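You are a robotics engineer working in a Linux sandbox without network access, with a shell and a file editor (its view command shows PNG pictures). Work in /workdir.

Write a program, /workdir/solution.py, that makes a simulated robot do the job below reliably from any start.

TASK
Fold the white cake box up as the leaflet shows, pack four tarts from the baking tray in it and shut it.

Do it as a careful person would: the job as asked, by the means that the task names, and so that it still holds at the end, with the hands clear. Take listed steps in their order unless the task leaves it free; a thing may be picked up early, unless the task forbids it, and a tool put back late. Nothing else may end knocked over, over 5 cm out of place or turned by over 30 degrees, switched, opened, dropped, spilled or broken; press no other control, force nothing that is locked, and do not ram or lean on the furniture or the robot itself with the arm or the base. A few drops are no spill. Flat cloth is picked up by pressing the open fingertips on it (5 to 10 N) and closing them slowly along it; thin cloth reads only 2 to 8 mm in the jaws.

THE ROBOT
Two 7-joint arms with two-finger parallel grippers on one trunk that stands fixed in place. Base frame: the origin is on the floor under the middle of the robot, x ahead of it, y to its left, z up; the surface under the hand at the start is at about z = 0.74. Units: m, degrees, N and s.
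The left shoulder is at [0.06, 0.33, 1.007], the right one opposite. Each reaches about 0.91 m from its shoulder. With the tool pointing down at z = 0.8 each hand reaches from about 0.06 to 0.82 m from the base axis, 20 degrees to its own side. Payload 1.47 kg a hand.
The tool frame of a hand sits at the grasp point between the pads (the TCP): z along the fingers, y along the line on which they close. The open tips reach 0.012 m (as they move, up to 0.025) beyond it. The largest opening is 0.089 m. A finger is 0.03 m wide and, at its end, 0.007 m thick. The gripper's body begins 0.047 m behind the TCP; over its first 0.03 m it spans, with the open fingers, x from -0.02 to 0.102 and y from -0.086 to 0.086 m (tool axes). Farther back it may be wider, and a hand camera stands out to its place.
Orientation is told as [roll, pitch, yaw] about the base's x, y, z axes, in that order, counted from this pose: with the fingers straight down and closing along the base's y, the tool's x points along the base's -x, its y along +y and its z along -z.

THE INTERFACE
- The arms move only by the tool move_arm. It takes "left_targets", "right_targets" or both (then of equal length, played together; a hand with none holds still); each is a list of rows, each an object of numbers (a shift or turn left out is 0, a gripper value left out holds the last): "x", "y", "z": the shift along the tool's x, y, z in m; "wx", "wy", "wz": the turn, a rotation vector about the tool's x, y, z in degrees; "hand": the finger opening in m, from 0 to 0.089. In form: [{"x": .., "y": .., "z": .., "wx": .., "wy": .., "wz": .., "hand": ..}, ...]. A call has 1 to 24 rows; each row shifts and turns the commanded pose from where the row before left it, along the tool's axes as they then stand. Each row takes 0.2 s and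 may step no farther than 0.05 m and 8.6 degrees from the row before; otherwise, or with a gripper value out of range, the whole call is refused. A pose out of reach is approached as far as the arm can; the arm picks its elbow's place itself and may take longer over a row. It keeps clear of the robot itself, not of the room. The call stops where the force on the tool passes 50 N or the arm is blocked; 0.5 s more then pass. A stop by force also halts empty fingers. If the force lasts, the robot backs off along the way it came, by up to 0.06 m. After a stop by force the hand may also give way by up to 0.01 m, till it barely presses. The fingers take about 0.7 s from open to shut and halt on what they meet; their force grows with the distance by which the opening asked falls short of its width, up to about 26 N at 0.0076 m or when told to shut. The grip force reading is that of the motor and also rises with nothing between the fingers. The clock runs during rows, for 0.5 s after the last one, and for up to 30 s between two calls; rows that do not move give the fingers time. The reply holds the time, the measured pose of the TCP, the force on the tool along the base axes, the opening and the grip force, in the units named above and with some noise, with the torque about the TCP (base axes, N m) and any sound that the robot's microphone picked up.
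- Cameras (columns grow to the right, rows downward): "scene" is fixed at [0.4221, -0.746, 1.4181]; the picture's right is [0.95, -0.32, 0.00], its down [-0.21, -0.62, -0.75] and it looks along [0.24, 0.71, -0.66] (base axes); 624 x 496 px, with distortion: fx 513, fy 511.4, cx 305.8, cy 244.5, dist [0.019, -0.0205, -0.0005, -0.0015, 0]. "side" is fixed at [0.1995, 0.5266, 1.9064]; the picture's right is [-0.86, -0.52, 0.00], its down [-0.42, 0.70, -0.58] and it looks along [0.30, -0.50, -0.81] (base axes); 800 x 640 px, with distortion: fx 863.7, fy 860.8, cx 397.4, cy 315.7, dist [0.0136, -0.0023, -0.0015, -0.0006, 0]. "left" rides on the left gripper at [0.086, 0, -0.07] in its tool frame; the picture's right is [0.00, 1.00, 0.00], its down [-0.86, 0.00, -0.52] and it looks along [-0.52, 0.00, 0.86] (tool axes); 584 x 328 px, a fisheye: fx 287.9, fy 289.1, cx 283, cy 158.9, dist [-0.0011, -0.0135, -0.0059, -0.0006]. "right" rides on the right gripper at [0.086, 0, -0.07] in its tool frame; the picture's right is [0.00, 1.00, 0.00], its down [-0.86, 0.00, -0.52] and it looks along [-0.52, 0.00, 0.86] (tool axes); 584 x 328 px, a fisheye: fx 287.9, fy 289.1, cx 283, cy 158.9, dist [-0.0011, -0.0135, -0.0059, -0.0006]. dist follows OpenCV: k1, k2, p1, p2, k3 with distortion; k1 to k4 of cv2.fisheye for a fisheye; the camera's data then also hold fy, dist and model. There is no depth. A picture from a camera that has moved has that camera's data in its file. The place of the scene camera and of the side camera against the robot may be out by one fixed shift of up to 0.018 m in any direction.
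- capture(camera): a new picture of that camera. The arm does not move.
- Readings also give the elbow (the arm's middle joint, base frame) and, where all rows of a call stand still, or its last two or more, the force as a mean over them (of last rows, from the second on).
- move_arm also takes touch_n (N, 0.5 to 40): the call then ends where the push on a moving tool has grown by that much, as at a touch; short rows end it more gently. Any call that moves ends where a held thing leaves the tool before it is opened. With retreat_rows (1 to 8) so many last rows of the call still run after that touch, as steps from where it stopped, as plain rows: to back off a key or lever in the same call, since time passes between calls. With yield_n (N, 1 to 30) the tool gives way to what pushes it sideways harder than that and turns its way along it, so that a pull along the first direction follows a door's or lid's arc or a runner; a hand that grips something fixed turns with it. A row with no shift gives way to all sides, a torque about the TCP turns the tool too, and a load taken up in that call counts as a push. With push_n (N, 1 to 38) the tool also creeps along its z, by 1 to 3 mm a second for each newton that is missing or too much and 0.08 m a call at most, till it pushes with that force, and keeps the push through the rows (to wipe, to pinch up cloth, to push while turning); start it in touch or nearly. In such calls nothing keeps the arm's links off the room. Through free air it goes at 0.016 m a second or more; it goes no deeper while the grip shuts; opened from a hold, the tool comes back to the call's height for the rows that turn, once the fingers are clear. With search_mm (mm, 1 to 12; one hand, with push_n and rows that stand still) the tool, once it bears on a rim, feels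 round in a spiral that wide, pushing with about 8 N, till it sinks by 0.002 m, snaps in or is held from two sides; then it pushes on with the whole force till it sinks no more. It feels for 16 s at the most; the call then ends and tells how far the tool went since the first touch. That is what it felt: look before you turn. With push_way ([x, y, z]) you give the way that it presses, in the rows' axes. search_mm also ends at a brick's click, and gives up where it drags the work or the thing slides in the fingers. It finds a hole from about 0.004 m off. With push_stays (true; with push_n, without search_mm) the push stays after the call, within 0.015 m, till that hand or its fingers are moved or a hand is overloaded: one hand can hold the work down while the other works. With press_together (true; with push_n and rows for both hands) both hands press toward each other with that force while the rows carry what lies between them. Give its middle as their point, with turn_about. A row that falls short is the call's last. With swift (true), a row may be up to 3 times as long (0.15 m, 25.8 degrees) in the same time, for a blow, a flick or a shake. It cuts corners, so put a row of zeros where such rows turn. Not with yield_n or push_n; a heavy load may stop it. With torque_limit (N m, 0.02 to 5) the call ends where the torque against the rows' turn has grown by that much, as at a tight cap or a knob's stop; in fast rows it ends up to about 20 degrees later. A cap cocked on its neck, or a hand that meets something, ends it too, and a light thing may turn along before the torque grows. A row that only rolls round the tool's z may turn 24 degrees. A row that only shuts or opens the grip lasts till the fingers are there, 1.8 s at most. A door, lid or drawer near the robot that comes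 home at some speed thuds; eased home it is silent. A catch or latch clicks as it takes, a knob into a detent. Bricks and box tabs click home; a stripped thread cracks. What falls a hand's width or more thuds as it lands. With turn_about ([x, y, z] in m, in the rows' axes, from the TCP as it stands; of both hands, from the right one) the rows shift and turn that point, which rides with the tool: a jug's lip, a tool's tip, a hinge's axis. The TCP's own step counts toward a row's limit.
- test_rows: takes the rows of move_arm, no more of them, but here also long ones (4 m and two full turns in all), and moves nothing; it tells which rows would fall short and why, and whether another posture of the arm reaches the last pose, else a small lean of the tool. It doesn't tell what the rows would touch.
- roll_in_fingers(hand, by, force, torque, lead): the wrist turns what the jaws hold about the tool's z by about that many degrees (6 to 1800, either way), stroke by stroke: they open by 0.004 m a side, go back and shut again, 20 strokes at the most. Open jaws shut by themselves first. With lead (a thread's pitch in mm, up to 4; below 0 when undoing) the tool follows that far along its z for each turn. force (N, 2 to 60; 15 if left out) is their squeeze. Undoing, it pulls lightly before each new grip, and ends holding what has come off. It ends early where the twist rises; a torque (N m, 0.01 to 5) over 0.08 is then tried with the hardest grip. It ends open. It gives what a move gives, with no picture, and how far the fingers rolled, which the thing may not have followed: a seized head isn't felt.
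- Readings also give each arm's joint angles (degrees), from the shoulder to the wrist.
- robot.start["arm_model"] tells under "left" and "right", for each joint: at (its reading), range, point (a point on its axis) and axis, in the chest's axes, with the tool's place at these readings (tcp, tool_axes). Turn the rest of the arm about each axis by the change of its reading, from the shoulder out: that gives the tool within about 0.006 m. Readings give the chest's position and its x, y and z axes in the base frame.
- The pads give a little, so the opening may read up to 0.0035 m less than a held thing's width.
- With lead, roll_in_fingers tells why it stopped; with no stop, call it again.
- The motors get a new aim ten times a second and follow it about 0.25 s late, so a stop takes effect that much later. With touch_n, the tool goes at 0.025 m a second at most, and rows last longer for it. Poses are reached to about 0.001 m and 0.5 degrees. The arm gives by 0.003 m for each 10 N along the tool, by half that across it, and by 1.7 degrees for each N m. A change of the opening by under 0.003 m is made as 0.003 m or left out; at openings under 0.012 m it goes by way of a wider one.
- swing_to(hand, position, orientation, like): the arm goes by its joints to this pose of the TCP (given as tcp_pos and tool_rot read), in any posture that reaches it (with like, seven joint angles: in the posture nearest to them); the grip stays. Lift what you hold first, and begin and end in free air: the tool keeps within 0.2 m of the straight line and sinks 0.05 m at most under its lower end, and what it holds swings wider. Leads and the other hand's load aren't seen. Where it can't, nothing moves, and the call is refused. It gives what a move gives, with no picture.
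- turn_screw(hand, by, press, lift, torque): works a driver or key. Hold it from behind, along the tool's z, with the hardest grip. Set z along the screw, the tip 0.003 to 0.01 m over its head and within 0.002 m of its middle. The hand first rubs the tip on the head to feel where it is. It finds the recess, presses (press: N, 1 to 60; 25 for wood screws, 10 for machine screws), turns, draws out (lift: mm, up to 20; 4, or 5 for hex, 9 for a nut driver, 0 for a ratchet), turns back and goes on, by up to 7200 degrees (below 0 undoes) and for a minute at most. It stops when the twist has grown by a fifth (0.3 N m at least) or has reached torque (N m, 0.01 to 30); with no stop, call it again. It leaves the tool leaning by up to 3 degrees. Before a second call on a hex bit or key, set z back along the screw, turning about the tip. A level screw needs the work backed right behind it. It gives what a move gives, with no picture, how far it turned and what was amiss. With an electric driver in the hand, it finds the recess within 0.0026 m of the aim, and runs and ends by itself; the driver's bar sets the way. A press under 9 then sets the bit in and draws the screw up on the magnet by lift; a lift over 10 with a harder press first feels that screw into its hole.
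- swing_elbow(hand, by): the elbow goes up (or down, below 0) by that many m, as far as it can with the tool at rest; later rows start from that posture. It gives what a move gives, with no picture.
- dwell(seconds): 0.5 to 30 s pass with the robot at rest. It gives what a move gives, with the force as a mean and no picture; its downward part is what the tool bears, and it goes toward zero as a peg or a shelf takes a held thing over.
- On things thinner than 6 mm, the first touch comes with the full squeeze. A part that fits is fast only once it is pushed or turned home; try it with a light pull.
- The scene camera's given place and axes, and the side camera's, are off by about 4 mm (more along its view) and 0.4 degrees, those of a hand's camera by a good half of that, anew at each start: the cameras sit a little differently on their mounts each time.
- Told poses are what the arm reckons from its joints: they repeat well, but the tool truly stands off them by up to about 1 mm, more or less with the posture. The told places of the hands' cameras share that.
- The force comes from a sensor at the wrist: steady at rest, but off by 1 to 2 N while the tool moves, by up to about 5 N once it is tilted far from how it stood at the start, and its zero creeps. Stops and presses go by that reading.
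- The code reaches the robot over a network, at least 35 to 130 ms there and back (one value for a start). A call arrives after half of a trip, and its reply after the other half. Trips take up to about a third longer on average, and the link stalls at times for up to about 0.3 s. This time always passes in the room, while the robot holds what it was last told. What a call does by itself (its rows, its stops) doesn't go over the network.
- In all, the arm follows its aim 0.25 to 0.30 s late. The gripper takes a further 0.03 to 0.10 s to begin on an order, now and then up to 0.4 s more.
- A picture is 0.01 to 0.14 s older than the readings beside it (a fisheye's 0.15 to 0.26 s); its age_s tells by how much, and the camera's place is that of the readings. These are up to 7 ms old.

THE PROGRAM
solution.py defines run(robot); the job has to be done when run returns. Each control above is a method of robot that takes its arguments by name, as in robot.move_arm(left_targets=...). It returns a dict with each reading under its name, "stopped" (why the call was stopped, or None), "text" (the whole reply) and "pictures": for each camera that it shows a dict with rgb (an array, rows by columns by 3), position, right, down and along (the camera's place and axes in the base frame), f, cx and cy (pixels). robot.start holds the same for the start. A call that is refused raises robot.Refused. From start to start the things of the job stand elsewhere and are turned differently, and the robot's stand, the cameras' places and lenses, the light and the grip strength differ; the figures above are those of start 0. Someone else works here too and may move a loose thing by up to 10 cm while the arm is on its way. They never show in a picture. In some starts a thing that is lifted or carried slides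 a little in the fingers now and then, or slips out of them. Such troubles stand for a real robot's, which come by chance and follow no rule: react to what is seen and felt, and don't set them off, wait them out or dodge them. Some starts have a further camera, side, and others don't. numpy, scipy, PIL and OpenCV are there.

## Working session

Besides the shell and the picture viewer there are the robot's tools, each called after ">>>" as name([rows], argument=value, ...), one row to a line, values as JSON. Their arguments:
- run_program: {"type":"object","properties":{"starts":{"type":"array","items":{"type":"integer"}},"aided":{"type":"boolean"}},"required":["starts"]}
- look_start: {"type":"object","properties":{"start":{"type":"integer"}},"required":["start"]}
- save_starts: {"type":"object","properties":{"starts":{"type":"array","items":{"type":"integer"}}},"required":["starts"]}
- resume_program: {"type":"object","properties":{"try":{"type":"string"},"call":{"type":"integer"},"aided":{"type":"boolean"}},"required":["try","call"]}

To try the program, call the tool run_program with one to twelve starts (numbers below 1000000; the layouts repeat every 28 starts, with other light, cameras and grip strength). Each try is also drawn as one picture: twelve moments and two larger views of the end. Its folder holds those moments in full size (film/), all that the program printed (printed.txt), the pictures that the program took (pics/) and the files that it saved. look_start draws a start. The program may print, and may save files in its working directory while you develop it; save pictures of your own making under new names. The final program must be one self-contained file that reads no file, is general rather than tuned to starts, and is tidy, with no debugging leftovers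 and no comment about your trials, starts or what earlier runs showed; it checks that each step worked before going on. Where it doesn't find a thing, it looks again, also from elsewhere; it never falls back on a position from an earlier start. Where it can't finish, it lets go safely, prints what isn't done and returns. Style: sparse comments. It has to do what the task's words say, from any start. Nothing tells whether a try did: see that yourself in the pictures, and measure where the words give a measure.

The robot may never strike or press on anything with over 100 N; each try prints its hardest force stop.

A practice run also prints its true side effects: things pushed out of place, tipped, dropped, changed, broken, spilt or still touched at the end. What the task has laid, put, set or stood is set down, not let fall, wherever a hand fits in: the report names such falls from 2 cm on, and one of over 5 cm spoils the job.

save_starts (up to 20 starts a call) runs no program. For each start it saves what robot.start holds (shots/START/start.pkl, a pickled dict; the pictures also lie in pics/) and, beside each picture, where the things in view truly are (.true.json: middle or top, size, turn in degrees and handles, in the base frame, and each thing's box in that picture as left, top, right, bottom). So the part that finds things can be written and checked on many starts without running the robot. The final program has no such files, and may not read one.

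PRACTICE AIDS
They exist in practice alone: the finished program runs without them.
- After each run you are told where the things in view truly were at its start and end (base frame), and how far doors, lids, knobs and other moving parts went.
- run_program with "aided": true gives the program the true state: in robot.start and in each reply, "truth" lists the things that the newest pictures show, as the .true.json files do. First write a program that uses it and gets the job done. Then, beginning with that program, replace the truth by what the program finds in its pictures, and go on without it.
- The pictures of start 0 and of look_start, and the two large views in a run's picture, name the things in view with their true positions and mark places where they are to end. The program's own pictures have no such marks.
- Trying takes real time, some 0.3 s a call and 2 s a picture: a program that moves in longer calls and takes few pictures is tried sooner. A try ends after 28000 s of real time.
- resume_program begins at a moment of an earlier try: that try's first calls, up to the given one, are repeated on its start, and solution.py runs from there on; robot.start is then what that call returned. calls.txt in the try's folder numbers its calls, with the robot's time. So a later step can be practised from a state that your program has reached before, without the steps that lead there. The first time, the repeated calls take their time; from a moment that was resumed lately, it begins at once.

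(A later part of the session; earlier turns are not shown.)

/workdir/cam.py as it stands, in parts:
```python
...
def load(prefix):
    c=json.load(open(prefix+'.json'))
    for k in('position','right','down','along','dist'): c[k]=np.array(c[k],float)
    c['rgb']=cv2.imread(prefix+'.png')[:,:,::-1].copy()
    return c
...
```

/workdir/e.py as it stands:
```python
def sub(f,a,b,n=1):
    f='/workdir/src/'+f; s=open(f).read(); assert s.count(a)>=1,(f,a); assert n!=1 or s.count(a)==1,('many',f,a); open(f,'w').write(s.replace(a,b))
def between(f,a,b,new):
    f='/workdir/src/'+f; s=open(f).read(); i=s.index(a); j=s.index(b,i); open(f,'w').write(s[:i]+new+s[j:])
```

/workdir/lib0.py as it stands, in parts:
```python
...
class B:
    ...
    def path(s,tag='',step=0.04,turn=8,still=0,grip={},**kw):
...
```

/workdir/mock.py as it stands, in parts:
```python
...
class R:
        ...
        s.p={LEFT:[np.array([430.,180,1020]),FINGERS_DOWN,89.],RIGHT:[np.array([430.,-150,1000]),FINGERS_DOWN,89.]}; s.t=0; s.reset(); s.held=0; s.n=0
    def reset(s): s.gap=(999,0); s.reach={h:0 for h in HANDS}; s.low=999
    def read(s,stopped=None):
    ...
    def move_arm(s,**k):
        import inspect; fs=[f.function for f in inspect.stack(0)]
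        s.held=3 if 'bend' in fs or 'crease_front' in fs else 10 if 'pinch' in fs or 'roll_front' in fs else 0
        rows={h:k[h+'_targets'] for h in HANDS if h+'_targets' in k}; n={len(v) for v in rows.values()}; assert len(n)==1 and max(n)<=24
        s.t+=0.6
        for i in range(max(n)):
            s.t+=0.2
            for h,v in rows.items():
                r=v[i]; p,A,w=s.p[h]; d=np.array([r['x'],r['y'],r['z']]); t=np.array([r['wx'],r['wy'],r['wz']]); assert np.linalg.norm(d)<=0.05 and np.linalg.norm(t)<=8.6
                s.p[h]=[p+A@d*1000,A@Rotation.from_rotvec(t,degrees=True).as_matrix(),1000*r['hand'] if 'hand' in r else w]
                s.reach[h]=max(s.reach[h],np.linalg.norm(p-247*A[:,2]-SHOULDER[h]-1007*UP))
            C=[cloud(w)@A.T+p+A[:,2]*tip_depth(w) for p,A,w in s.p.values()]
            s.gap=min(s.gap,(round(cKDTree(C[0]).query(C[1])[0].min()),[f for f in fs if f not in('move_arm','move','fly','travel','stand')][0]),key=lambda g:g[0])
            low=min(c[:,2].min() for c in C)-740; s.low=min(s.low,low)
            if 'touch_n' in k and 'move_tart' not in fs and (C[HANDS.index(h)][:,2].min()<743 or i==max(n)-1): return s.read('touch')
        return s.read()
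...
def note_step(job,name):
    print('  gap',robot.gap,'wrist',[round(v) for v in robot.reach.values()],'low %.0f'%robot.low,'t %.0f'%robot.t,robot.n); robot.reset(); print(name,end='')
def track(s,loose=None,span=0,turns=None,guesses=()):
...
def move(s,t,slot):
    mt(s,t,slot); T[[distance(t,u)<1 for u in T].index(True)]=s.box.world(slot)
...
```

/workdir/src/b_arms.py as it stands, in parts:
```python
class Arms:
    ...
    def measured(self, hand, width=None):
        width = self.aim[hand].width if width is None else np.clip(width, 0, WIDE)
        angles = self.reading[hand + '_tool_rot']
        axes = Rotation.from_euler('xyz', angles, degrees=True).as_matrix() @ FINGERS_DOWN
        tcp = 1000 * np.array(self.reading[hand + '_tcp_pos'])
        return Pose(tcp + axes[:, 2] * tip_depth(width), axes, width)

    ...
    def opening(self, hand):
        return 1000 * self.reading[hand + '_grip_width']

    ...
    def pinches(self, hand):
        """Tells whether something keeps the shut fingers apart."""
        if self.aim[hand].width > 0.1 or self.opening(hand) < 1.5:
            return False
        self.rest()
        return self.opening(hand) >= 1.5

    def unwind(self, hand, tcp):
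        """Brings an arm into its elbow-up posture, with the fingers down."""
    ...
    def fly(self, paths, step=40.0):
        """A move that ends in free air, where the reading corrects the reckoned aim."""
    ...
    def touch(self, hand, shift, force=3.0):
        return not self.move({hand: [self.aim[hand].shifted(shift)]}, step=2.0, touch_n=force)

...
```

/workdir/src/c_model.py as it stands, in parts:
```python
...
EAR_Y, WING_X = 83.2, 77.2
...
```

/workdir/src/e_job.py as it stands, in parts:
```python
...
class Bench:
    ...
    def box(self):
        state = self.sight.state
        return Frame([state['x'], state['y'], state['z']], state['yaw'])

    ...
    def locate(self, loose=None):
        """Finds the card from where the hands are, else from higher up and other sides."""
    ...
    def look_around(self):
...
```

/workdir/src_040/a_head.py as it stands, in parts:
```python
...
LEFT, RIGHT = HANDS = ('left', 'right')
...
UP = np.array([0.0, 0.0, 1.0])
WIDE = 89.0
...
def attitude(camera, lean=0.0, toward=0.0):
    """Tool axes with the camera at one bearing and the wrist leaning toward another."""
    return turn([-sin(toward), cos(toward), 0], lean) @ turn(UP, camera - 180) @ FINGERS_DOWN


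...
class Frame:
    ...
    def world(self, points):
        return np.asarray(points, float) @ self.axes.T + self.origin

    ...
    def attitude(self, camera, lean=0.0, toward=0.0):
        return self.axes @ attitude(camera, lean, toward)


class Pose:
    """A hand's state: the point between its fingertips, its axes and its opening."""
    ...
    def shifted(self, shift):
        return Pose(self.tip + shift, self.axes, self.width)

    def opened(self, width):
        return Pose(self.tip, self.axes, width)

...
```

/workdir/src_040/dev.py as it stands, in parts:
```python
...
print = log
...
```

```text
truly, at the start (base frame, m): white cake box middle [0.667, -0.175, 0.745], turned -170.0 degrees; tart middle [0.718, 0.1, 0.761], turned 67.0 degrees; white cake box inside top [0.667, -0.177, 0.747], turned -170.0 degrees; tart middle [0.65, 0.208, 0.761], turned 27.0 degrees; tart middle [0.631, 0.12, 0.761], turned -13.0 degrees; tart middle [0.738, 0.188, 0.761], turned 107.0 degrees; baking tray middle [0.684, 0.154, 0.748], turned -13.0 degrees; white cake box right front ear middle [0.546, -0.086, 0.745], turned to -0.0 degrees (shut 90.0, open 0.0); white cake box right side middle [0.566, -0.194, 0.745], turned to 0.0 degrees (shut 90.0, open 0.0); white cake box right back ear middle [0.586, -0.3, 0.745], turned to 0.0 degrees (shut 90.0, open 0.0); white cake box front wall middle [0.647, -0.069, 0.745], turned to -0.0 degrees (shut 90.0, open 0.0); white cake box inner wall middle [0.638, -0.02, 0.745], turned to 0.0 degrees (shut 90.0, open 0.0); white cake box wall top middle [0.643, -0.045, 0.745], turned to -0.0 degrees (shut 90.0, open 0.0); yellow napkin middle [0.737, 0.446, 0.76], its own corners [[0.627, 0.503, 0.748], [0.653, 0.413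, 0.744], [0.783, 0.345, 0.747], [0.775, 0.5, 0.748]], 33% lying open; white cake box back wall middle [0.687, -0.282, 0.745], turned to -0.0 degrees (shut 90.0, open 0.0); white cake box right lid wing middle [0.614, -0.403, 0.745], turned to 0.0 degrees (shut 90.0, open 0.0)
truly, at the end (base frame, m): white cake box middle [0.457, -0.104, 0.745], turned -180.0 degrees; tart middle [0.424, -0.14, 0.76], turned -12.0 degrees; white cake box inside top [0.457, -0.106, 0.747], turned -180.0 degrees; tart middle [0.491, -0.141, 0.76], turned 27.0 degrees; tart middle [0.424, -0.074, 0.76], turned 68.0 degrees; tart middle [0.49, -0.073, 0.76], turned 107.0 degrees; white cake box wall top middle [0.457, -0.021, 0.789], turned to 83.9 degrees (shut 90.0, open 0.0); white cake box lid middle [0.457, -0.111, 0.788], turned to 93.0 degrees (shut 90.0, open 0.0); white cake box lid flap middle [0.457, -0.029, 0.771], turned to 86.5 degrees (shut 90.0, open 0.0); white cake box back wall middle [0.458, -0.192, 0.767], turned to 87.0 degrees (shut 90.0, open 0.0); white cake box inner wall middle [0.457, -0.024, 0.768], turned to 95.1 degrees (shut 90.0, open 0.0); white cake box front wall middle [0.457, -0.017, 0.767], turned to 89.3 degrees (shut 90.0, open 0.0); white cake box left back ear middle [0.515, -0.187, 0.767], turned to 89.4 degrees (shut 90.0, open 0.0); white cake box right back ear middle [0.4, -0.188, 0.767], turned to 89.4 degrees (shut 90.0, open 0.0); white cake box right front ear middle [0.402, -0.021, 0.767], turned to 89.5 degrees (shut 90.0, open 0.0); white cake box left front ear middle [0.512, -0.021, 0.767], turned to 89.5 degrees (shut 90.0, open 0.0)
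truly, parts that move: white cake box right front ear turns from 90 (shut) to 0 (open) degrees: -0 at the start, -6.5 to 145.3 on the way, 89.5 at the end; white cake box right side turns from 90 (shut) to 0 (open) degrees: 0 at the start, 0 to 137.7 on the way, 88.9 at the end; white cake box right back ear turns from 90 (shut) to 0 (open) degrees: 0 at the start, -6.5 to 171.3 on the way, 89.4 at the end; white cake box front wall turns from 90 (shut) to 0 (open) degrees: -0 at the start, -0 to 90.6 on the way, 89.3 at the end; white cake box inner wall turns from 90 (shut) to 0 (open) degrees: 0 at the start, 0 to 108.8 on the way, 95.1 at the end; white cake box wall top turns from 90 (shut) to 0 (open) degrees: -0 at the start, -0 to 90.2 on the way, 83.9 at the end; white cake box back wall turns from 90 (shut) to 0 (open) degrees: -0 at the start, -2 to 90.6 on the way, 87 at the end; white cake box right lid wing turns from 90 (shut) to 0 (open) degrees: 0 at the start, -0.1 to 172 on the way, 91 at the end

start 49: the program ran to its end; ended at 560 s after 371 calls; force stops 0; side effects: none; picture: runs/052_start49/film.png
truly, at the start (base frame, m): white cake box middle [0.653, -0.21, 0.737], turned 52.0 degrees; tart middle [0.705, 0.224, 0.752], turned 169.0 degrees; white cake box inside top [0.651, -0.209, 0.738], turned 52.0 degrees; tart middle [0.687, 0.136, 0.752], turned -151.0 degrees; tart middle [0.599, 0.153, 0.752], turned -71.0 degrees; tart middle [0.616, 0.242, 0.752], turned -111.0 degrees; white cake box left lid wing middle [0.426, -0.152, 0.737], turned to 0.0 degrees (shut 90.0, open 0.0); baking tray middle [0.652, 0.189, 0.739], turned 169.0 degrees; white cake box left back ear middle [0.505, -0.225, 0.737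], turned to 0.0 degrees (shut 90.0, open 0.0); white cake box lid middle [0.486, -0.08, 0.737], turned to 0.0 degrees (shut 90.0, open 0.0); white cake box back wall middle [0.568, -0.143, 0.737], turned to -0.0 degrees (shut 90.0, open 0.0); white cake box lid flap middle [0.409, -0.019, 0.737], turned to 0.0 degrees (shut 90.0, open 0.0); white cake box right lid wing middle [0.542, -0.004, 0.737], turned to 0.0 degrees (shut 90.0, open 0.0); white cake box left side middle [0.589, -0.291, 0.737], turned to 0.0 degrees (shut 90.0, open 0.0); yellow napkin middle [0.662, 0.437, 0.751], its own corners [[0.544, 0.478, 0.739], [0.584, 0.392, 0.736], [0.722, 0.343, 0.738], [0.691, 0.496, 0.74]], 33% lying open; white cake box right back ear middle [0.632, -0.063, 0.737], turned to 0.0 degrees (shut 90.0, open 0.0)
truly, at the end (base frame, m): white cake box middle [0.449, -0.094, 0.737], turned -179.0 degrees; tart middle [0.705, 0.224, 0.752], turned 169.0 degrees; white cake box inside top [0.449, -0.096, 0.738], turned -179.0 degrees; tart middle [0.687, 0.136, 0.752], turned -151.0 degrees; tart middle [0.599, 0.153, 0.752], turned -71.0 degrees; tart middle [0.616, 0.242, 0.752], turned -111.0 degrees; white cake box lid flap middle [0.454, -0.381, 0.834], turned to -1.9 degrees (shut 90.0, open 0.0); white cake box wall top middle [0.448, -0.011, 0.78], turned to 88.2 degrees (shut 90.0, open 0.0); white cake box inner wall middle [0.448, -0.014, 0.759], turned to 90.8 degrees (shut 90.0, open 0.0); white cake box front wall middle [0.448, -0.007, 0.758], turned to 89.3 degrees (shut 90.0, open 0.0); white cake box left front ear middle [0.503, -0.01, 0.759], turned to 89.5 degrees (shut 90.0, open 0.0); white cake box right front ear middle [0.393, -0.012, 0.759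], turned to 89.5 degrees (shut 90.0, open 0.0); white cake box lid middle [0.453, -0.293, 0.792], turned to -1.2 degrees (shut 90.0, open 0.0); white cake box left lid wing middle [0.546, -0.294, 0.793], turned to 0.1 degrees (shut 90.0, open 0.0); white cake box left side middle [0.531, -0.093, 0.758], turned to 89.1 degrees (shut 90.0, open 0.0); white cake box right side middle [0.367, -0.096, 0.758], turned to 89.1 degrees (shut 90.0, open 0.0)
truly, parts that move: white cake box left lid wing turns from 90 (shut) to 0 (open) degrees: 0 at the start, 0 to 0.1 on the way, 0.1 at the end; white cake box left back ear turns from 90 (shut) to 0 (open) degrees: 0 at the start, -0.5 to 168.8 on the way, 86.4 at the end; white cake box lid turns from 90 (shut) to 0 (open) degrees: 0 at the start, -1.2 to 0.1 on the way, -1.2 at the end; white cake box back wall turns from 90 (shut) to 0 (open) degrees: -0 at the start, -2.8 to 69.8 on the way, 27.3 at the end; white cake box lid flap turns from 90 (shut) to 0 (open) degrees: 0 at the start, -13.9 to 0.1 on the way, -1.9 at the end; white cake box right lid wing turns from 90 (shut) to 0 (open) degrees: 0 at the start, 0 to 99.7 on the way, 49 at the end; white cake box left side turns from 90 (shut) to 0 (open) degrees: 0 at the start, 0 to 134.4 on the way, 89.1 at the end; white cake box right back ear turns from 90 (shut) to 0 (open) degrees: 0 at the start, -4.9 to 171.1 on the way, 87.3 at the end

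start 1010: the program ran to its end; ended at 658 s after 416 calls; force stops 0; side effects: none; picture: runs/052_start1010/film.png
truly, at the start (base frame, m): white cake box middle [0.663, -0.231, 0.745], turned -172.0 degrees; tart middle [0.633, 0.087, 0.76], turned 152.0 degrees; white cake box inside top [0.663, -0.233, 0.746], turned -172.0 degrees; tart middle [0.684, 0.204, 0.76], turned -168.0 degrees; tart middle [0.717, 0.12, 0.76], turned 112.0 degrees; tart middle [0.6, 0.171, 0.76], turned -128.0 degrees; white cake box right front ear middle [0.545, -0.137, 0.745], turned to -0.0 degrees (shut 90.0, open 0.0); white cake box right side middle [0.561, -0.246, 0.745], turned to 0.0 degrees (shut 90.0, open 0.0); white cake box front wall middle [0.647, -0.124, 0.745], turned to -0.0 degrees (shut 90.0, open 0.0); baking tray middle [0.658, 0.146, 0.747], turned 112.0 degrees; white cake box wall top middle [0.643, -0.099, 0.745], turned to -0.0 degrees (shut 90.0, open 0.0); white cake box right back ear middle [0.577, -0.352, 0.745], turned to 0.0 degrees (shut 90.0, open 0.0); white cake box inner wall middle [0.64, -0.075, 0.745], turned to 0.0 degrees (shut 90.0, open 0.0); white cake box back wall middle [0.679, -0.338, 0.745], turned to -0.0 degrees (shut 90.0, open 0.0)
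truly, at the end (base frame, m): white cake box middle [0.456, -0.104, 0.745], turned 180.0 degrees; tart middle [0.422, -0.14, 0.759], turned 149.0 degrees; white cake box inside top [0.456, -0.106, 0.746], turned 180.0 degrees; tart middle [0.489, -0.14, 0.759], turned -135.0 degrees; tart middle [0.424, -0.072, 0.759], turned 112.0 degrees; tart middle [0.488, -0.072, 0.759], turned -168.0 degrees; white cake box wall top middle [0.456, -0.02, 0.788], turned to 88.3 degrees (shut 90.0, open 0.0); white cake box lid middle [0.456, -0.111, 0.788], turned to 93.0 degrees (shut 90.0, open 0.0); white cake box lid flap middle [0.456, -0.029, 0.771], turned to 86.4 degrees (shut 90.0, open 0.0); white cake box back wall middle [0.455, -0.192, 0.767], turned to 87.1 degrees (shut 90.0, open 0.0); white cake box front wall middle [0.456, -0.017, 0.767], turned to 89.3 degrees (shut 90.0, open 0.0); white cake box inner wall middle [0.456, -0.024, 0.767], turned to 90.7 degrees (shut 90.0, open 0.0); white cake box right back ear middle [0.398, -0.187, 0.767], turned to 89.3 degrees (shut 90.0, open 0.0); white cake box right front ear middle [0.401, -0.02, 0.767], turned to 89.5 degrees (shut 90.0, open 0.0); white cake box left back ear middle [0.513, -0.188, 0.767], turned to 89.3 degrees (shut 90.0, open 0.0); white cake box left front ear middle [0.511, -0.021, 0.767], turned to 89.5 degrees (shut 90.0, open 0.0)
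truly, parts that move: white cake box right front ear turns from 90 (shut) to 0 (open) degrees: -0 at the start, -5.1 to 145.1 on the way, 89.5 at the end; white cake box right side turns from 90 (shut) to 0 (open) degrees: 0 at the start, 0 to 137 on the way, 89.1 at the end; white cake box front wall turns from 90 (shut) to 0 (open) degrees: -0 at the start, -0 to 90.6 on the way, 89.3 at the end; white cake box wall top turns from 90 (shut) to 0 (open) degrees: -0 at the start, -0 to 98.4 on the way, 88.3 at the end; white cake box right back ear turns from 90 (shut) to 0 (open) degrees: 0 at the start, -5 to 171.4 on the way, 89.3 at the end; white cake box inner wall turns from 90 (shut) to 0 (open) degrees: 0 at the start, 0 to 109 on the way, 90.7 at the end; white cake box back wall turns from 90 (shut) to 0 (open) degrees: -0 at the start, -2 to 90.6 on the way, 87.1 at the end; white cake box right lid wing turns from 90 (shut) to 0 (open) degrees: 0 at the start, 0 to 172 on the way, 91.2 at the end

start 1045: the program ran to its end; ended at 387 s after 254 calls; force stops 0; side effects: none; picture: runs/052_start1045/film.png
truly, at the start (base frame, m): white cake box middle [0.669, -0.264, 0.731], turned 159.0 degrees; tart middle [0.623, 0.061, 0.747], turned -179.0 degrees; white cake box inside top [0.668, -0.265, 0.733], turned 159.0 degrees; tart middle [0.553, 0.118, 0.747], turned -99.0 degrees; tart middle [0.61, 0.188, 0.747], turned -139.0 degrees; tart middle [0.68, 0.131, 0.747], turned 141.0 degrees; baking tray middle [0.617, 0.124, 0.734], turned 141.0 degrees; white cake box right side middle [0.572, -0.227, 0.731], turned to 0.0 degrees (shut 90.0, open 0.0); white cake box right back ear middle [0.535, -0.328, 0.731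], turned to 0.0 degrees (shut 90.0, open 0.0); white cake box right front ear middle [0.612, -0.124, 0.731], turned to -0.0 degrees (shut 90.0, open 0.0); yellow napkin middle [0.625, 0.386, 0.746], its own corners [[0.506, 0.422, 0.734], [0.549, 0.338, 0.731], [0.689, 0.294, 0.733], [0.652, 0.446, 0.734]], 33% lying open; white cake box right lid wing middle [0.506, -0.431, 0.731], turned to 0.0 degrees (shut 90.0, open 0.0); white cake box back wall middle [0.631, -0.365, 0.731], turned to -0.0 degrees (shut 90.0, open 0.0); white cake box front wall middle [0.707, -0.162, 0.731], turned to -0.0 degrees (shut 90.0, open 0.0); white cake box wall top middle [0.716, -0.139, 0.731], turned to -0.0 degrees (shut 90.0, open 0.0); white cake box inner wall middle [0.725, -0.116, 0.731], turned to 0.0 degrees (shut 90.0, open 0.0)
truly, at the end (base frame, m): white cake box middle [0.494, -0.188, 0.732], turned 179.0 degrees; tart middle [0.623, 0.061, 0.747], turned -179.0 degrees; white cake box inside top [0.494, -0.19, 0.733], turned 179.0 degrees; tart middle [0.553, 0.118, 0.747], turned -99.0 degrees; tart middle [0.61, 0.188, 0.747], turned -139.0 degrees; tart middle [0.68, 0.131, 0.747], turned 141.0 degrees; white cake box wall top middle [0.495, -0.104, 0.775], turned to 83.1 degrees (shut 90.0, open 0.0); white cake box right back ear middle [0.435, -0.271, 0.753], turned to 88.3 degrees (shut 90.0, open 0.0); white cake box front wall middle [0.495, -0.101, 0.753], turned to 89.4 degrees (shut 90.0, open 0.0); white cake box inner wall middle [0.495, -0.108, 0.754], turned to 95.9 degrees (shut 90.0, open 0.0); white cake box right side middle [0.412, -0.187, 0.753], turned to 88.7 degrees (shut 90.0, open 0.0); white cake box left front ear middle [0.55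, -0.105, 0.754], turned to 89.5 degrees (shut 90.0, open 0.0); white cake box left back ear middle [0.551, -0.273, 0.753], turned to 87.3 degrees (shut 90.0, open 0.0); white cake box back wall middle [0.493, -0.296, 0.732], turned to -0.0 degrees (shut 90.0, open 0.0); white cake box left side middle [0.576, -0.189, 0.753], turned to 88.7 degrees (shut 90.0, open 0.0); white cake box right lid wing middle [0.398, -0.401, 0.732], turned to 0.0 degrees (shut 90.0, open 0.0)
truly, parts that move: white cake box right side turns from 90 (shut) to 0 (open) degrees: 0 at the start, 0 to 137.1 on the way, 88.7 at the end; white cake box right back ear turns from 90 (shut) to 0 (open) degrees: 0 at the start, -5.1 to 171.7 on the way, 88.3 at the end; white cake box right front ear turns from 90 (shut) to 0 (open) degrees: -0 at the start, -5.1 to 147.8 on the way, 89.5 at the end; white cake box right lid wing turns from 90 (shut) to 0 (open) degrees: 0 at the start, 0 to 0 on the way, 0 at the end; white cake box back wall turns from 90 (shut) to 0 (open) degrees: -0 at the start, -2.6 to 0.3 on the way, -0 at the end; white cake box front wall turns from 90 (shut) to 0 (open) degrees: -0 at the start, -0 to 90.6 on the way, 89.4 at the end; white cake box wall top turns from 90 (shut) to 0 (open) degrees: -0 at the start, -0.1 to 98 on the way, 83.1 at the end; white cake box inner wall turns from 90 (shut) to 0 (open) degrees: 0 at the start, 0 to 108.6 on the way, 95.9 at the end

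start 1073: the program ran to its end; ended at 474 s after 294 calls; force stops 0; side effects: none; picture: runs/052_start1073/film.png
truly, at the start (base frame, m): white cake box middle [0.66, -0.164, 0.751], turned 159.0 degrees; tart middle [0.614, 0.161, 0.767], turned -179.0 degrees; white cake box inside top [0.659, -0.166, 0.753], turned 159.0 degrees; tart middle [0.545, 0.218, 0.767], turned -99.0 degrees; tart middle [0.602, 0.287, 0.767], turned -139.0 degrees; tart middle [0.671, 0.23, 0.767], turned 141.0 degrees; white cake box right back ear middle [0.526, -0.228, 0.751], turned to 0.0 degrees (shut 90.0, open 0.0); white cake box right side middle [0.564, -0.128, 0.751], turned to 0.0 degrees (shut 90.0, open 0.0); white cake box right lid wing middle [0.497, -0.331, 0.751], turned to 0.0 degrees (shut 90.0, open 0.0); white cake box back wall middle [0.622, -0.265, 0.751], turned to -0.0 degrees (shut 90.0, open 0.0); white cake box lid middle [0.585, -0.362, 0.751], turned to 0.0 degrees (shut 90.0, open 0.0); white cake box right front ear middle [0.603, -0.024, 0.751], turned to -0.0 degrees (shut 90.0, open 0.0); white cake box lid flap middle [0.551, -0.454, 0.751], turned to 0.0 degrees (shut 90.0, open 0.0); white cake box front wall middle [0.698, -0.063, 0.751], turned to -0.0 degrees (shut 90.0, open 0.0); white cake box left back ear middle [0.718, -0.301, 0.751], turned to 0.0 degrees (shut 90.0, open 0.0); white cake box left lid wing middle [0.672, -0.397, 0.751], turned to 0.0 degrees (shut 90.0, open 0.0)
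truly, at the end (base frame, m): white cake box middle [0.449, -0.094, 0.751], turned -179.0 degrees; tart middle [0.614, 0.161, 0.767], turned -179.0 degrees; white cake box inside top [0.449, -0.096, 0.753], turned -179.0 degrees; tart middle [0.545, 0.218, 0.767], turned -99.0 degrees; tart middle [0.602, 0.287, 0.767], turned -139.0 degrees; tart middle [0.671, 0.23, 0.767], turned 141.0 degrees; white cake box lid flap middle [0.455, -0.38, 0.851], turned to 0.6 degrees (shut 90.0, open 0.0); white cake box wall top middle [0.447, -0.01, 0.795], turned to 83.0 degrees (shut 90.0, open 0.0); white cake box inner wall middle [0.447, -0.014, 0.774], turned to 95.9 degrees (shut 90.0, open 0.0); white cake box front wall middle [0.447, -0.007, 0.773], turned to 89.4 degrees (shut 90.0, open 0.0); white cake box left front ear middle [0.502, -0.009, 0.773], turned to 89.5 degrees (shut 90.0, open 0.0); white cake box right front ear middle [0.393, -0.012, 0.773], turned to 89.5 degrees (shut 90.0, open 0.0); white cake box lid middle [0.453, -0.292, 0.807], turned to -1.4 degrees (shut 90.0, open 0.0); white cake box left lid wing middle [0.547, -0.293, 0.809], turned to 0.2 degrees (shut 90.0, open 0.0); white cake box left side middle [0.531, -0.092, 0.773], turned to 88.9 degrees (shut 90.0, open 0.0); white cake box right side middle [0.367, -0.096, 0.773], turned to 88.9 degrees (shut 90.0, open 0.0)
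truly, parts that move: white cake box right back ear turns from 90 (shut) to 0 (open) degrees: 0 at the start, -5.9 to 170.8 on the way, 87.8 at the end; white cake box right side turns from 90 (shut) to 0 (open) degrees: 0 at the start, 0 to 137.3 on the way, 88.9 at the end; white cake box right lid wing turns from 90 (shut) to 0 (open) degrees: 0 at the start, 0 to 99.4 on the way, 49.1 at the end; white cake box back wall turns from 90 (shut) to 0 (open) degrees: -0 at the start, -2 to 69.4 on the way, 28 at the end; white cake box lid turns from 90 (shut) to 0 (open) degrees: 0 at the start, -2.2 to 0.1 on the way, -1.4 at the end; white cake box right front ear turns from 90 (shut) to 0 (open) degrees: -0 at the start, -5.9 to 145.5 on the way, 89.5 at the end; white cake box lid flap turns from 90 (shut) to 0 (open) degrees: 0 at the start, -13.3 to 0.6 on the way, 0.6 at the end; white cake box front wall turns from 90 (shut) to 0 (open) degrees: -0 at the start, -0 to 90.6 on the way, 89.4 at the end

start 30: the program ran to its end; ended at 460 s after 296 calls; force stops 0; side effects: none; picture: runs/052_start30/film.png
truly, at the start (base frame, m): white cake box middle [0.611, -0.182, 0.739], turned -172.0 degrees; tart middle [0.582, 0.136, 0.754], turned 152.0 degrees; white cake box inside top [0.612, -0.184, 0.74], turned -172.0 degrees; tart middle [0.632, 0.252, 0.754], turned -168.0 degrees; tart middle [0.665, 0.169, 0.754], turned 112.0 degrees; tart middle [0.548, 0.219, 0.754], turned -128.0 degrees; baking tray middle [0.607, 0.194, 0.741], turned 112.0 degrees; white cake box right front ear middle [0.493, -0.088, 0.739], turned to -0.0 degrees (shut 90.0, open 0.0); white cake box right side middle [0.509, -0.198, 0.739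], turned to 0.0 degrees (shut 90.0, open 0.0); white cake box front wall middle [0.596, -0.075, 0.739], turned to -0.0 degrees (shut 90.0, open 0.0); white cake box wall top middle [0.592, -0.051, 0.739], turned to -0.0 degrees (shut 90.0, open 0.0); white cake box inner wall middle [0.588, -0.027, 0.739], turned to 0.0 degrees (shut 90.0, open 0.0); yellow napkin middle [0.622, 0.457, 0.753], its own corners [[0.505, 0.5, 0.742], [0.543, 0.414, 0.738], [0.68, 0.362, 0.74], [0.652, 0.516, 0.742]], 33% lying open; white cake box right back ear middle [0.525, -0.304, 0.739], turned to 0.0 degrees (shut 90.0, open 0.0); white cake box back wall middle [0.627, -0.29, 0.739], turned to -0.0 degrees (shut 90.0, open 0.0); white cake box left front ear middle [0.697, -0.058, 0.739], turned to -0.0 degrees (shut 90.0, open 0.0)
truly, at the end (base frame, m): white cake box middle [0.447, -0.091, 0.739], turned -179.0 degrees; tart middle [0.582, 0.136, 0.754], turned 152.0 degrees; white cake box inside top [0.447, -0.093, 0.74], turned -179.0 degrees; tart middle [0.632, 0.252, 0.754], turned -168.0 degrees; tart middle [0.665, 0.169, 0.754], turned 112.0 degrees; tart middle [0.548, 0.219, 0.754], turned -128.0 degrees; white cake box lid flap middle [0.454, -0.38, 0.834], turned to -6.4 degrees (shut 90.0, open 0.0); white cake box wall top middle [0.445, -0.008, 0.782], turned to 88.0 degrees (shut 90.0, open 0.0); white cake box inner wall middle [0.445, -0.012, 0.761], turned to 91.1 degrees (shut 90.0, open 0.0); white cake box front wall middle [0.445, -0.005, 0.76], turned to 89.3 degrees (shut 90.0, open 0.0); white cake box left front ear middle [0.5, -0.007, 0.761], turned to 89.5 degrees (shut 90.0, open 0.0); white cake box right front ear middle [0.39, -0.009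, 0.761], turned to 89.5 degrees (shut 90.0, open 0.0); white cake box lid middle [0.452, -0.29, 0.793], turned to -1.5 degrees (shut 90.0, open 0.0); white cake box left lid wing middle [0.546, -0.29, 0.795], turned to 0.0 degrees (shut 90.0, open 0.0); white cake box left side middle [0.529, -0.089, 0.76], turned to 89.1 degrees (shut 90.0, open 0.0); white cake box right side middle [0.365, -0.094, 0.76], turned to 89.1 degrees (shut 90.0, open 0.0)
truly, parts that move: white cake box right front ear turns from 90 (shut) to 0 (open) degrees: -0 at the start, -5.9 to 146.5 on the way, 89.5 at the end; white cake box right side turns from 90 (shut) to 0 (open) degrees: 0 at the start, 0 to 137.4 on the way, 89.1 at the end; white cake box front wall turns from 90 (shut) to 0 (open) degrees: -0 at the start, -0 to 90.6 on the way, 89.3 at the end; white cake box wall top turns from 90 (shut) to 0 (open) degrees: -0 at the start, -0 to 98.4 on the way, 88 at the end; white cake box inner wall turns from 90 (shut) to 0 (open) degrees: 0 at the start, 0 to 108.4 on the way, 91.1 at the end; white cake box right back ear turns from 90 (shut) to 0 (open) degrees: 0 at the start, -5.9 to 170.8 on the way, 87.5 at the end; white cake box back wall turns from 90 (shut) to 0 (open) degrees: -0 at the start, -1.9 to 69.6 on the way, 27.2 at the end; white cake box left front ear turns from 90 (shut) to 0 (open) degrees: -0 at the start, -0.8 to 144.3 on the way, 89.5 at the end

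start 95: the program ran to its end; ended at 661 s after 419 calls; force stops 0; side effects: none; picture: runs/052_start95/film.png
truly, at the start (base frame, m): white cake box middle [0.667, -0.175, 0.746], turned -170.0 degrees; tart middle [0.718, 0.1, 0.761], turned 67.0 degrees; white cake box inside top [0.667, -0.177, 0.747], turned -170.0 degrees; tart middle [0.65, 0.208, 0.761], turned 27.0 degrees; tart middle [0.631, 0.12, 0.761], turned -13.0 degrees; tart middle [0.738, 0.188, 0.761], turned 107.0 degrees; white cake box right side middle [0.566, -0.194, 0.746], turned to 0.0 degrees (shut 90.0, open 0.0); white cake box right front ear middle [0.546, -0.086, 0.746], turned to -0.0 degrees (shut 90.0, open 0.0); white cake box right back ear middle [0.586, -0.3, 0.746], turned to 0.0 degrees (shut 90.0, open 0.0); white cake box front wall middle [0.647, -0.069, 0.746], turned to -0.0 degrees (shut 90.0, open 0.0); white cake box wall top middle [0.643, -0.045, 0.746], turned to -0.0 degrees (shut 90.0, open 0.0); white cake box inner wall middle [0.638, -0.02, 0.746], turned to 0.0 degrees (shut 90.0, open 0.0); baking tray middle [0.684, 0.154, 0.748], turned -13.0 degrees; white cake box back wall middle [0.687, -0.282, 0.746], turned to -0.0 degrees (shut 90.0, open 0.0); white cake box right lid wing middle [0.614, -0.403, 0.746], turned to 0.0 degrees (shut 90.0, open 0.0); white cake box left side middle [0.769, -0.157, 0.746], turned to 0.0 degrees (shut 90.0, open 0.0)
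truly, at the end (base frame, m): white cake box middle [0.455, -0.103, 0.746], turned -180.0 degrees; tart middle [0.422, -0.139, 0.76], turned -12.0 degrees; white cake box inside top [0.455, -0.105, 0.747], turned -180.0 degrees; tart middle [0.489, -0.139, 0.76], turned 26.0 degrees; tart middle [0.422, -0.071, 0.76], turned 126.0 degrees; tart middle [0.489, -0.073, 0.76], turned 107.0 degrees; white cake box wall top middle [0.455, -0.02, 0.789], turned to 88.7 degrees (shut 90.0, open 0.0); white cake box lid middle [0.455, -0.111, 0.788], turned to 93.2 degrees (shut 90.0, open 0.0); white cake box lid flap middle [0.455, -0.028, 0.771], turned to 86.3 degrees (shut 90.0, open 0.0); white cake box front wall middle [0.455, -0.017, 0.767], turned to 89.3 degrees (shut 90.0, open 0.0); white cake box back wall middle [0.456, -0.191, 0.767], turned to 87.1 degrees (shut 90.0, open 0.0); white cake box inner wall middle [0.455, -0.024, 0.768], turned to 90.3 degrees (shut 90.0, open 0.0); white cake box left front ear middle [0.51, -0.02, 0.767], turned to 89.5 degrees (shut 90.0, open 0.0); white cake box right front ear middle [0.401, -0.02, 0.767], turned to 89.5 degrees (shut 90.0, open 0.0); white cake box right back ear middle [0.398, -0.187, 0.767], turned to 89.3 degrees (shut 90.0, open 0.0); white cake box left back ear middle [0.513, -0.187, 0.767], turned to 89.3 degrees (shut 90.0, open 0.0)
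truly, parts that move: white cake box right side turns from 90 (shut) to 0 (open) degrees: 0 at the start, 0 to 137.6 on the way, 89.1 at the end; white cake box right front ear turns from 90 (shut) to 0 (open) degrees: -0 at the start, -6.1 to 145.9 on the way, 89.5 at the end; white cake box right back ear turns from 90 (shut) to 0 (open) degrees: 0 at the start, -6 to 169.6 on the way, 89.3 at the end; white cake box front wall turns from 90 (shut) to 0 (open) degrees: -0 at the start, -0 to 90.6 on the way, 89.3 at the end; white cake box wall top turns from 90 (shut) to 0 (open) degrees: -0 at the start, -0 to 98.2 on the way, 88.7 at the end; white cake box inner wall turns from 90 (shut) to 0 (open) degrees: 0 at the start, 0 to 108.4 on the way, 90.3 at the end; white cake box back wall turns from 90 (shut) to 0 (open) degrees: -0 at the start, -2 to 90.6 on the way, 87.1 at the end; white cake box right lid wing turns from 90 (shut) to 0 (open) degrees: 0 at the start, -0.1 to 172 on the way, 90.5 at the end
```

```bash
cd /workdir && ./L '' 'Trouble|DONE|Error'
```

```text
#### 052_start1010 04:09:56 calls 416
DONE 658s
#### 052_start1045 04:09:56 calls 254
Trouble with "roll the front wall over and lock it": a place is out of reach.
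Trouble with "roll the front wall over and lock it": a place is out of reach.
Trouble with "roll the front wall over and lock it": a place is out of reach.
Trouble with "roll the front wall over and lock it": a place is out of reach.
NOT DONE roll the front wall over and lock it
#### 052_start1073 04:09:56 calls 294
Trouble with "fold the wings and the flap": a place is out of reach.
Trouble with letting go: a place is out of reach.
Trouble with "fold the wings and the flap": a place is out of reach.
Trouble with "fold the wings and the flap": a place is out of reach.
Trouble with "fold the wings and the flap": a place is out of reach.
NOT DONE fold the wings and the flap
#### 052_start30 04:09:56 calls 296
Trouble with "fold the wings and the flap": a place is out of reach.
Trouble with letting go: a place is out of reach.
Trouble with "fold the wings and the flap": a place is out of reach.
Trouble with "fold the wings and the flap": a place is out of reach.
Trouble with "fold the wings and the flap": a place is out of reach.
NOT DONE fold the wings and the flap
#### 052_start49 04:09:56 calls 371
Trouble with "roll the front wall over and lock it": a place is out of reach.
Trouble with "fold the wings and the flap": a place is out of reach.
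Trouble with letting go: a place is out of reach.
Trouble with "fold the wings and the flap": a place is out of reach.
Trouble with "fold the wings and the flap": a place is out of reach.
Trouble with "fold the wings and the flap": a place is out of reach.
NOT DONE fold the wings and the flap
#### 052_start52 04:09:56 calls 417
DONE 693s
#### 052_start54 04:09:56 calls 300
Trouble with "fold the wings and the flap": a place is out of reach.
Trouble with letting go: a place is out of reach.
Trouble with "fold the wings and the flap": a place is out of reach.
Trouble with "fold the wings and the flap": a place is out of reach.
Trouble with "fold the wings and the flap": a place is out of reach.
NOT DONE fold the wings and the flap
#### 052_start55 04:09:56 calls 348
Trouble with "roll the front wall over and lock it": a place is out of reach.
Trouble with "fold the wings and the flap": a place is out of reach.
Trouble with letting go: a place is out of reach.
Trouble with "fold the wings and the flap": a place is out of reach.
Trouble with "fold the wings and the flap": a place is out of reach.
Trouble with "fold the wings and the flap": a place is out of reach.
NOT DONE fold the wings and the flap
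#### 052_start67 04:09:56 calls 422
DONE 662s
#### 052_start95 04:09:56 calls 419
DONE 661s
```

```bash
cd /workdir && for s in 1045 30 49; do ./L 052_start$s | awk '/####/{print}/==/{p=p||($0 ~ /roll the/)} p' | grep -E 'reach|==|bear|opened|####|press' | sed 's/out of reach, approached as far as the arm can//' | cut -c1-150 | head -13; done; python3 - <<'EOF'
import pickle
s=pickle.load(open('/workdir/shots/30/start.pkl','rb'))
for h in('left','right'):
    m=s['arm_model'][h]; print(h,m if h=='right' else '')
EOF
```

```text
#### 052_start1045 04:10:10 calls 254
== 160 245s roll the front wall over and lock it
   ! 193 right hand : row 5 (row 5: the arm would meet the robot's body; short by 0.016 m and 5.0 degrees)
   ! 194 right hand : row 1 (row 1: the arm would meet the robot's body; short by 0.013 m and 0.0 degrees)
Trouble with "roll the front wall over and lock it": a place is out of reach.
== 200 305s roll the front wall over and lock it
   ! 231 right hand : row 5 (row 5: the arm would meet the robot's body; short by 0.019 m and 6.0 degrees)
234 bear L(-1,-83,14)F(-0,-1,-1)w9.2 R(66,-84,49)F(-1,0,16) box(-1,1,-0) 
235 opened box(-1,1,-0) iw=96 wt=82 
   ! 237 right hand : row 8 (row 8: the arm would meet the robot's body; short by 0.01 m and 0.0 degrees)
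   ! 238 right hand : row 6 (row 6: joint 3, 5 at its end (1 is at the shoulder); short by 0.011 m and 3.0 degree
Trouble with "roll the front wall over and lock it": a place is out of reach.
== 242 375s roll the front wall over and lock it
#### 052_start30 04:10:10 calls 296
== 160 254s roll the front wall over and lock it
   ! 192 right hand : row 5 (row 5: joint 7 at its end (1 is at the shoulder); short by 0.024 m and 7.0 degrees)
195 bear R(66,-83,49)F(-1,0,16) box(1,1,-0) wt=73 
196 opened box(1,1,-0) iw=95 wt=84 
   ! 198 right hand : row 8 (row 8: the arm would meet the robot's body; short by 0.011 m and 0.0 degrees)
205 press L(-0,-82,45)F(4,-3,30) R(-1,109,79)F(0,0,0) box(-1,0,-0) fw=91 iw=90 lfe=91 wt=89 
== 210 335s fold up the back wall
== 224 362s fold the wings and the flap
   ! 233 right hand : row 8 (row 8: joint 6, 7 at its end (1 is at the shoulder); short by 0.005 m and 2.0 degree
   ! 234 right hand : row 1 (row 1: joint 6, 7 at its end (1 is at the shoulder); short by 0.004 m and 1.0 degree
   ! 241 right hand : row 7 (row 7: joint 6, 7 at its end (1 is at the shoulder); short by 0.023 m and 7.0 degree
   ! 242 right hand : row 1 (row 1: joint 6, 7 at its end (1 is at the shoulder); short by 0.014 m and 4.0 degree
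#### 052_start49 04:10:10 calls 371
== 197 306s roll the front wall over and lock it
   ! 231 right hand : row 5 (row 5: the arm would meet the robot's body; short by 0.01 m and 3.0 degrees)
   ! 232 right hand : row 1 (row 1: the arm would meet the robot's body; short by 0.014 m and 0.0 degrees)
Trouble with "roll the front wall over and lock it": a place is out of reach.
== 238 366s roll the front wall over and lock it
   ! 269 right hand : row 5 (row 5: the arm would meet the robot's body; short by 0.017 m and 5.0 degrees)
272 bear R(65,-84,48)F(-3,-1,18) box(-2,0,0) 
273 opened box(-2,0,0) iw=95 wt=84 
   ! 275 right hand : row 11 (row 11: the arm can't take that pose from this posture; short by 0.021 m and 6.0 de
282 press L(-0,-82,45)F(1,-0,30) R(2,108,78)F(-0,0,0) box(-1,-0,0) fw=90 iw=90 lfe=91 wt=89 
== 287 442s fold up the back wall
== 301 468s fold the wings and the flap
left 
right {'at': [42.86, -8.59, -13.75, 112.56, -2.1, 75.9, -150.23], 'range': [[-175.0, 175.0], [-116.0, 118.0], [-175.0, 175.0], [-3.0, 181.0], [-175.0, 175.0], [-95.0, 178.0], [-175.0, 175.0]], 'point': [[0.06, -0.33, 0.0], [0.06, -0.33, 0.0], [0.0279, -0.3598, 0.2897], [0.0734, -0.3346, 0.2973], [0.3795, -0.1628, 0.2884], [0.3795, -0.1628, 0.2884], [0.4453, -0.1251, 0.1912]], 'axis': [[0.0, 0.0, 1.0], [-0.6802, 0.733, 0.0], [-0.1095, -0.1016, 0.9888], [-0.4884, 0.8719, 0.0355], [0.8415, 0.4814, -0.2454], [-0.4965, 0.868, 0.0], [-0.0016, -0.0009, -1.0]], 'slides': [False, False, False, False, False, False, False], 'tcp': [0.4451, -0.1253, 0.0414], 'tool_axes': [[-1.0, -0.0001, 0.0016], [-0.0001, 1.0, -0.0009], [-0.0016, -0.0009, -1.0]]}
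```

```bash
cd /workdir && python3 - <<'EOF'
from e import *
between('f_fold.py','''        path += [Pose(self.box.world(tip), self.box.attitude(90, 39, 5))''','''        arms.fly({RIGHT: path[1:]}, 25)''','''        path += [Pose(self.box.world(tip), self.box.attitude(camera, lean)) for tip, camera, lean in (
            ((85, 40, 85), 30, 5), ((95, -EAR_Y, 80), 0, 15), ((62, -EAR_Y, 62), 0, 22))]
''')
between('e_job.py','''    def let_go(self):''','''    def locate(self''','''    def go_home(self):
        """Lifts the hands high over the work and brings the arms into a good posture."""
        arms = self.arms
        for hand in HANDS:
            arms.move({hand: [arms.aim[hand].shifted(UP * max(0, self.table + 260 - arms.aim[hand].tip[2]))]})
        homes = {RIGHT: (480, -220, self.table + 290), LEFT: (480, 180, self.table + 290)}
        for hand in [hand for hand in homes if not arms.unwind(hand, homes[hand])]:
            arms.unwind(hand, homes[hand])

    def let_go(self):
        """Sets down whatever the fingers hold and takes the hands off the work."""
        arms = self.arms
        for hand in HANDS:
            if arms.pinches(hand):
                arms.touch(hand, UP * min(0, self.table + 14 - arms.aim[hand].tip[2]))
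            pose = arms.aim[hand] = arms.measured(hand, arms.opening(hand))
            arms.unsure.add(hand)
            if pose.width > 1.5:
                pose = pose.opened(min(WIDE, pose.width + 20))
                arms.move({hand: [pose]}, still=2)
            back = np.clip(self.table + 170 - pose.tip[2], 0, 90)
            arms.move({hand: [pose.shifted(-back * pose.axes[:, 2])]}, 15)
        self.go_home()

''')
between('e_job.py','''    def look_around(self):''','''        self.sight.slack = {'z\'''','''    def look_around(self):
        self.arms.move({hand: [self.arms.aim[hand].opened(0)] for hand in HANDS})
        self.go_home()
''')
EOF
sed -i "s/s.held=3 if 'bend' in fs or 'crease_front' in fs else 10 if 'pinch' in fs or 'roll_front' in fs else 0/s.held=0 if 'stand' in fs or 'pinches' in fs else 3 if 'pinch' in fs and ('bend' in fs or 'crease_front' in fs) else 10 if 'pinch' in fs or ('roll_front' in fs and 'sink_tabs' not in fs) else 0/; s/s.reach\[h\]=max(s.reach\[h\],np.linalg.norm(p-247\*A\[:,2\]-SHOULDER\[h\]-1007\*UP))/W=np.linalg.norm(p-247*A[:,2]-SHOULDER[h]-1007*UP); s.reach[h]=max(s.reach[h],W); s.near[h]=min(s.near[h],round(W))/; s/s.low=999$/s.low=999; s.near={h:999 for h in HANDS}/; s/,'low %.0f'/,'near',list(robot.near.values()),'low %.0f'/" mock.py; python3 mock.py; ./mk
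```

```text
  gap (999, 0) wrist [0, 0] near [999, 999] low 999 t 0 1
find the blank  gap (173, 'look_around') wrist [566, 483] near [476, 476] low 220 t 6 7
lay the blank ready  gap (116, 'calibrate') wrist [700, 639] near [442, 414] low 2 t 92 41
fold up the first side  gap (2, 'push') wrist [640, 447] near [598, 274] low 1 t 122 57
fold up the second side  gap (8, 'lift_edge') wrist [631, 635] near [565, 297] low 1 t 152 73
fold in the front ears  gap (67, 'fold_ears') wrist [679, 623] near [501, 428] low 2 t 178 84
fold in the back ears  gap (49, 'fold_ears') wrist [624, 554] near [567, 318] low 2 t 206 95
fold up the front wall  gap (37, 'raise_front') wrist [570, 493] near [442, 353] low 2 t 245 114
roll the front wall over and lock it  gap (15, 'sink_tabs') wrist [639, 448] near [476, 347] low 6 t 313 150
fold up the back wall  gap (113, 'fold_back') wrist [614, 522] near [442, 399] low 14 t 338 160
fold the wings and the flap  gap (75, 'bend') wrist [511, 605] near [442, 394] low 2 t 396 186
crease the wings  gap (26, 'crease_wings') wrist [670, 618] near [506, 251] low 3 t 440 205
pack four tarts  gap (66, 'lower_tart') wrist [692, 618] near [455, 514] low 9 t 552 257
shut the lidThe box is folded, holds four tarts and is shut.
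  gap (17, 'tuck_flap') wrist [629, 539] near [430, 402] low 28 t 617 288
```

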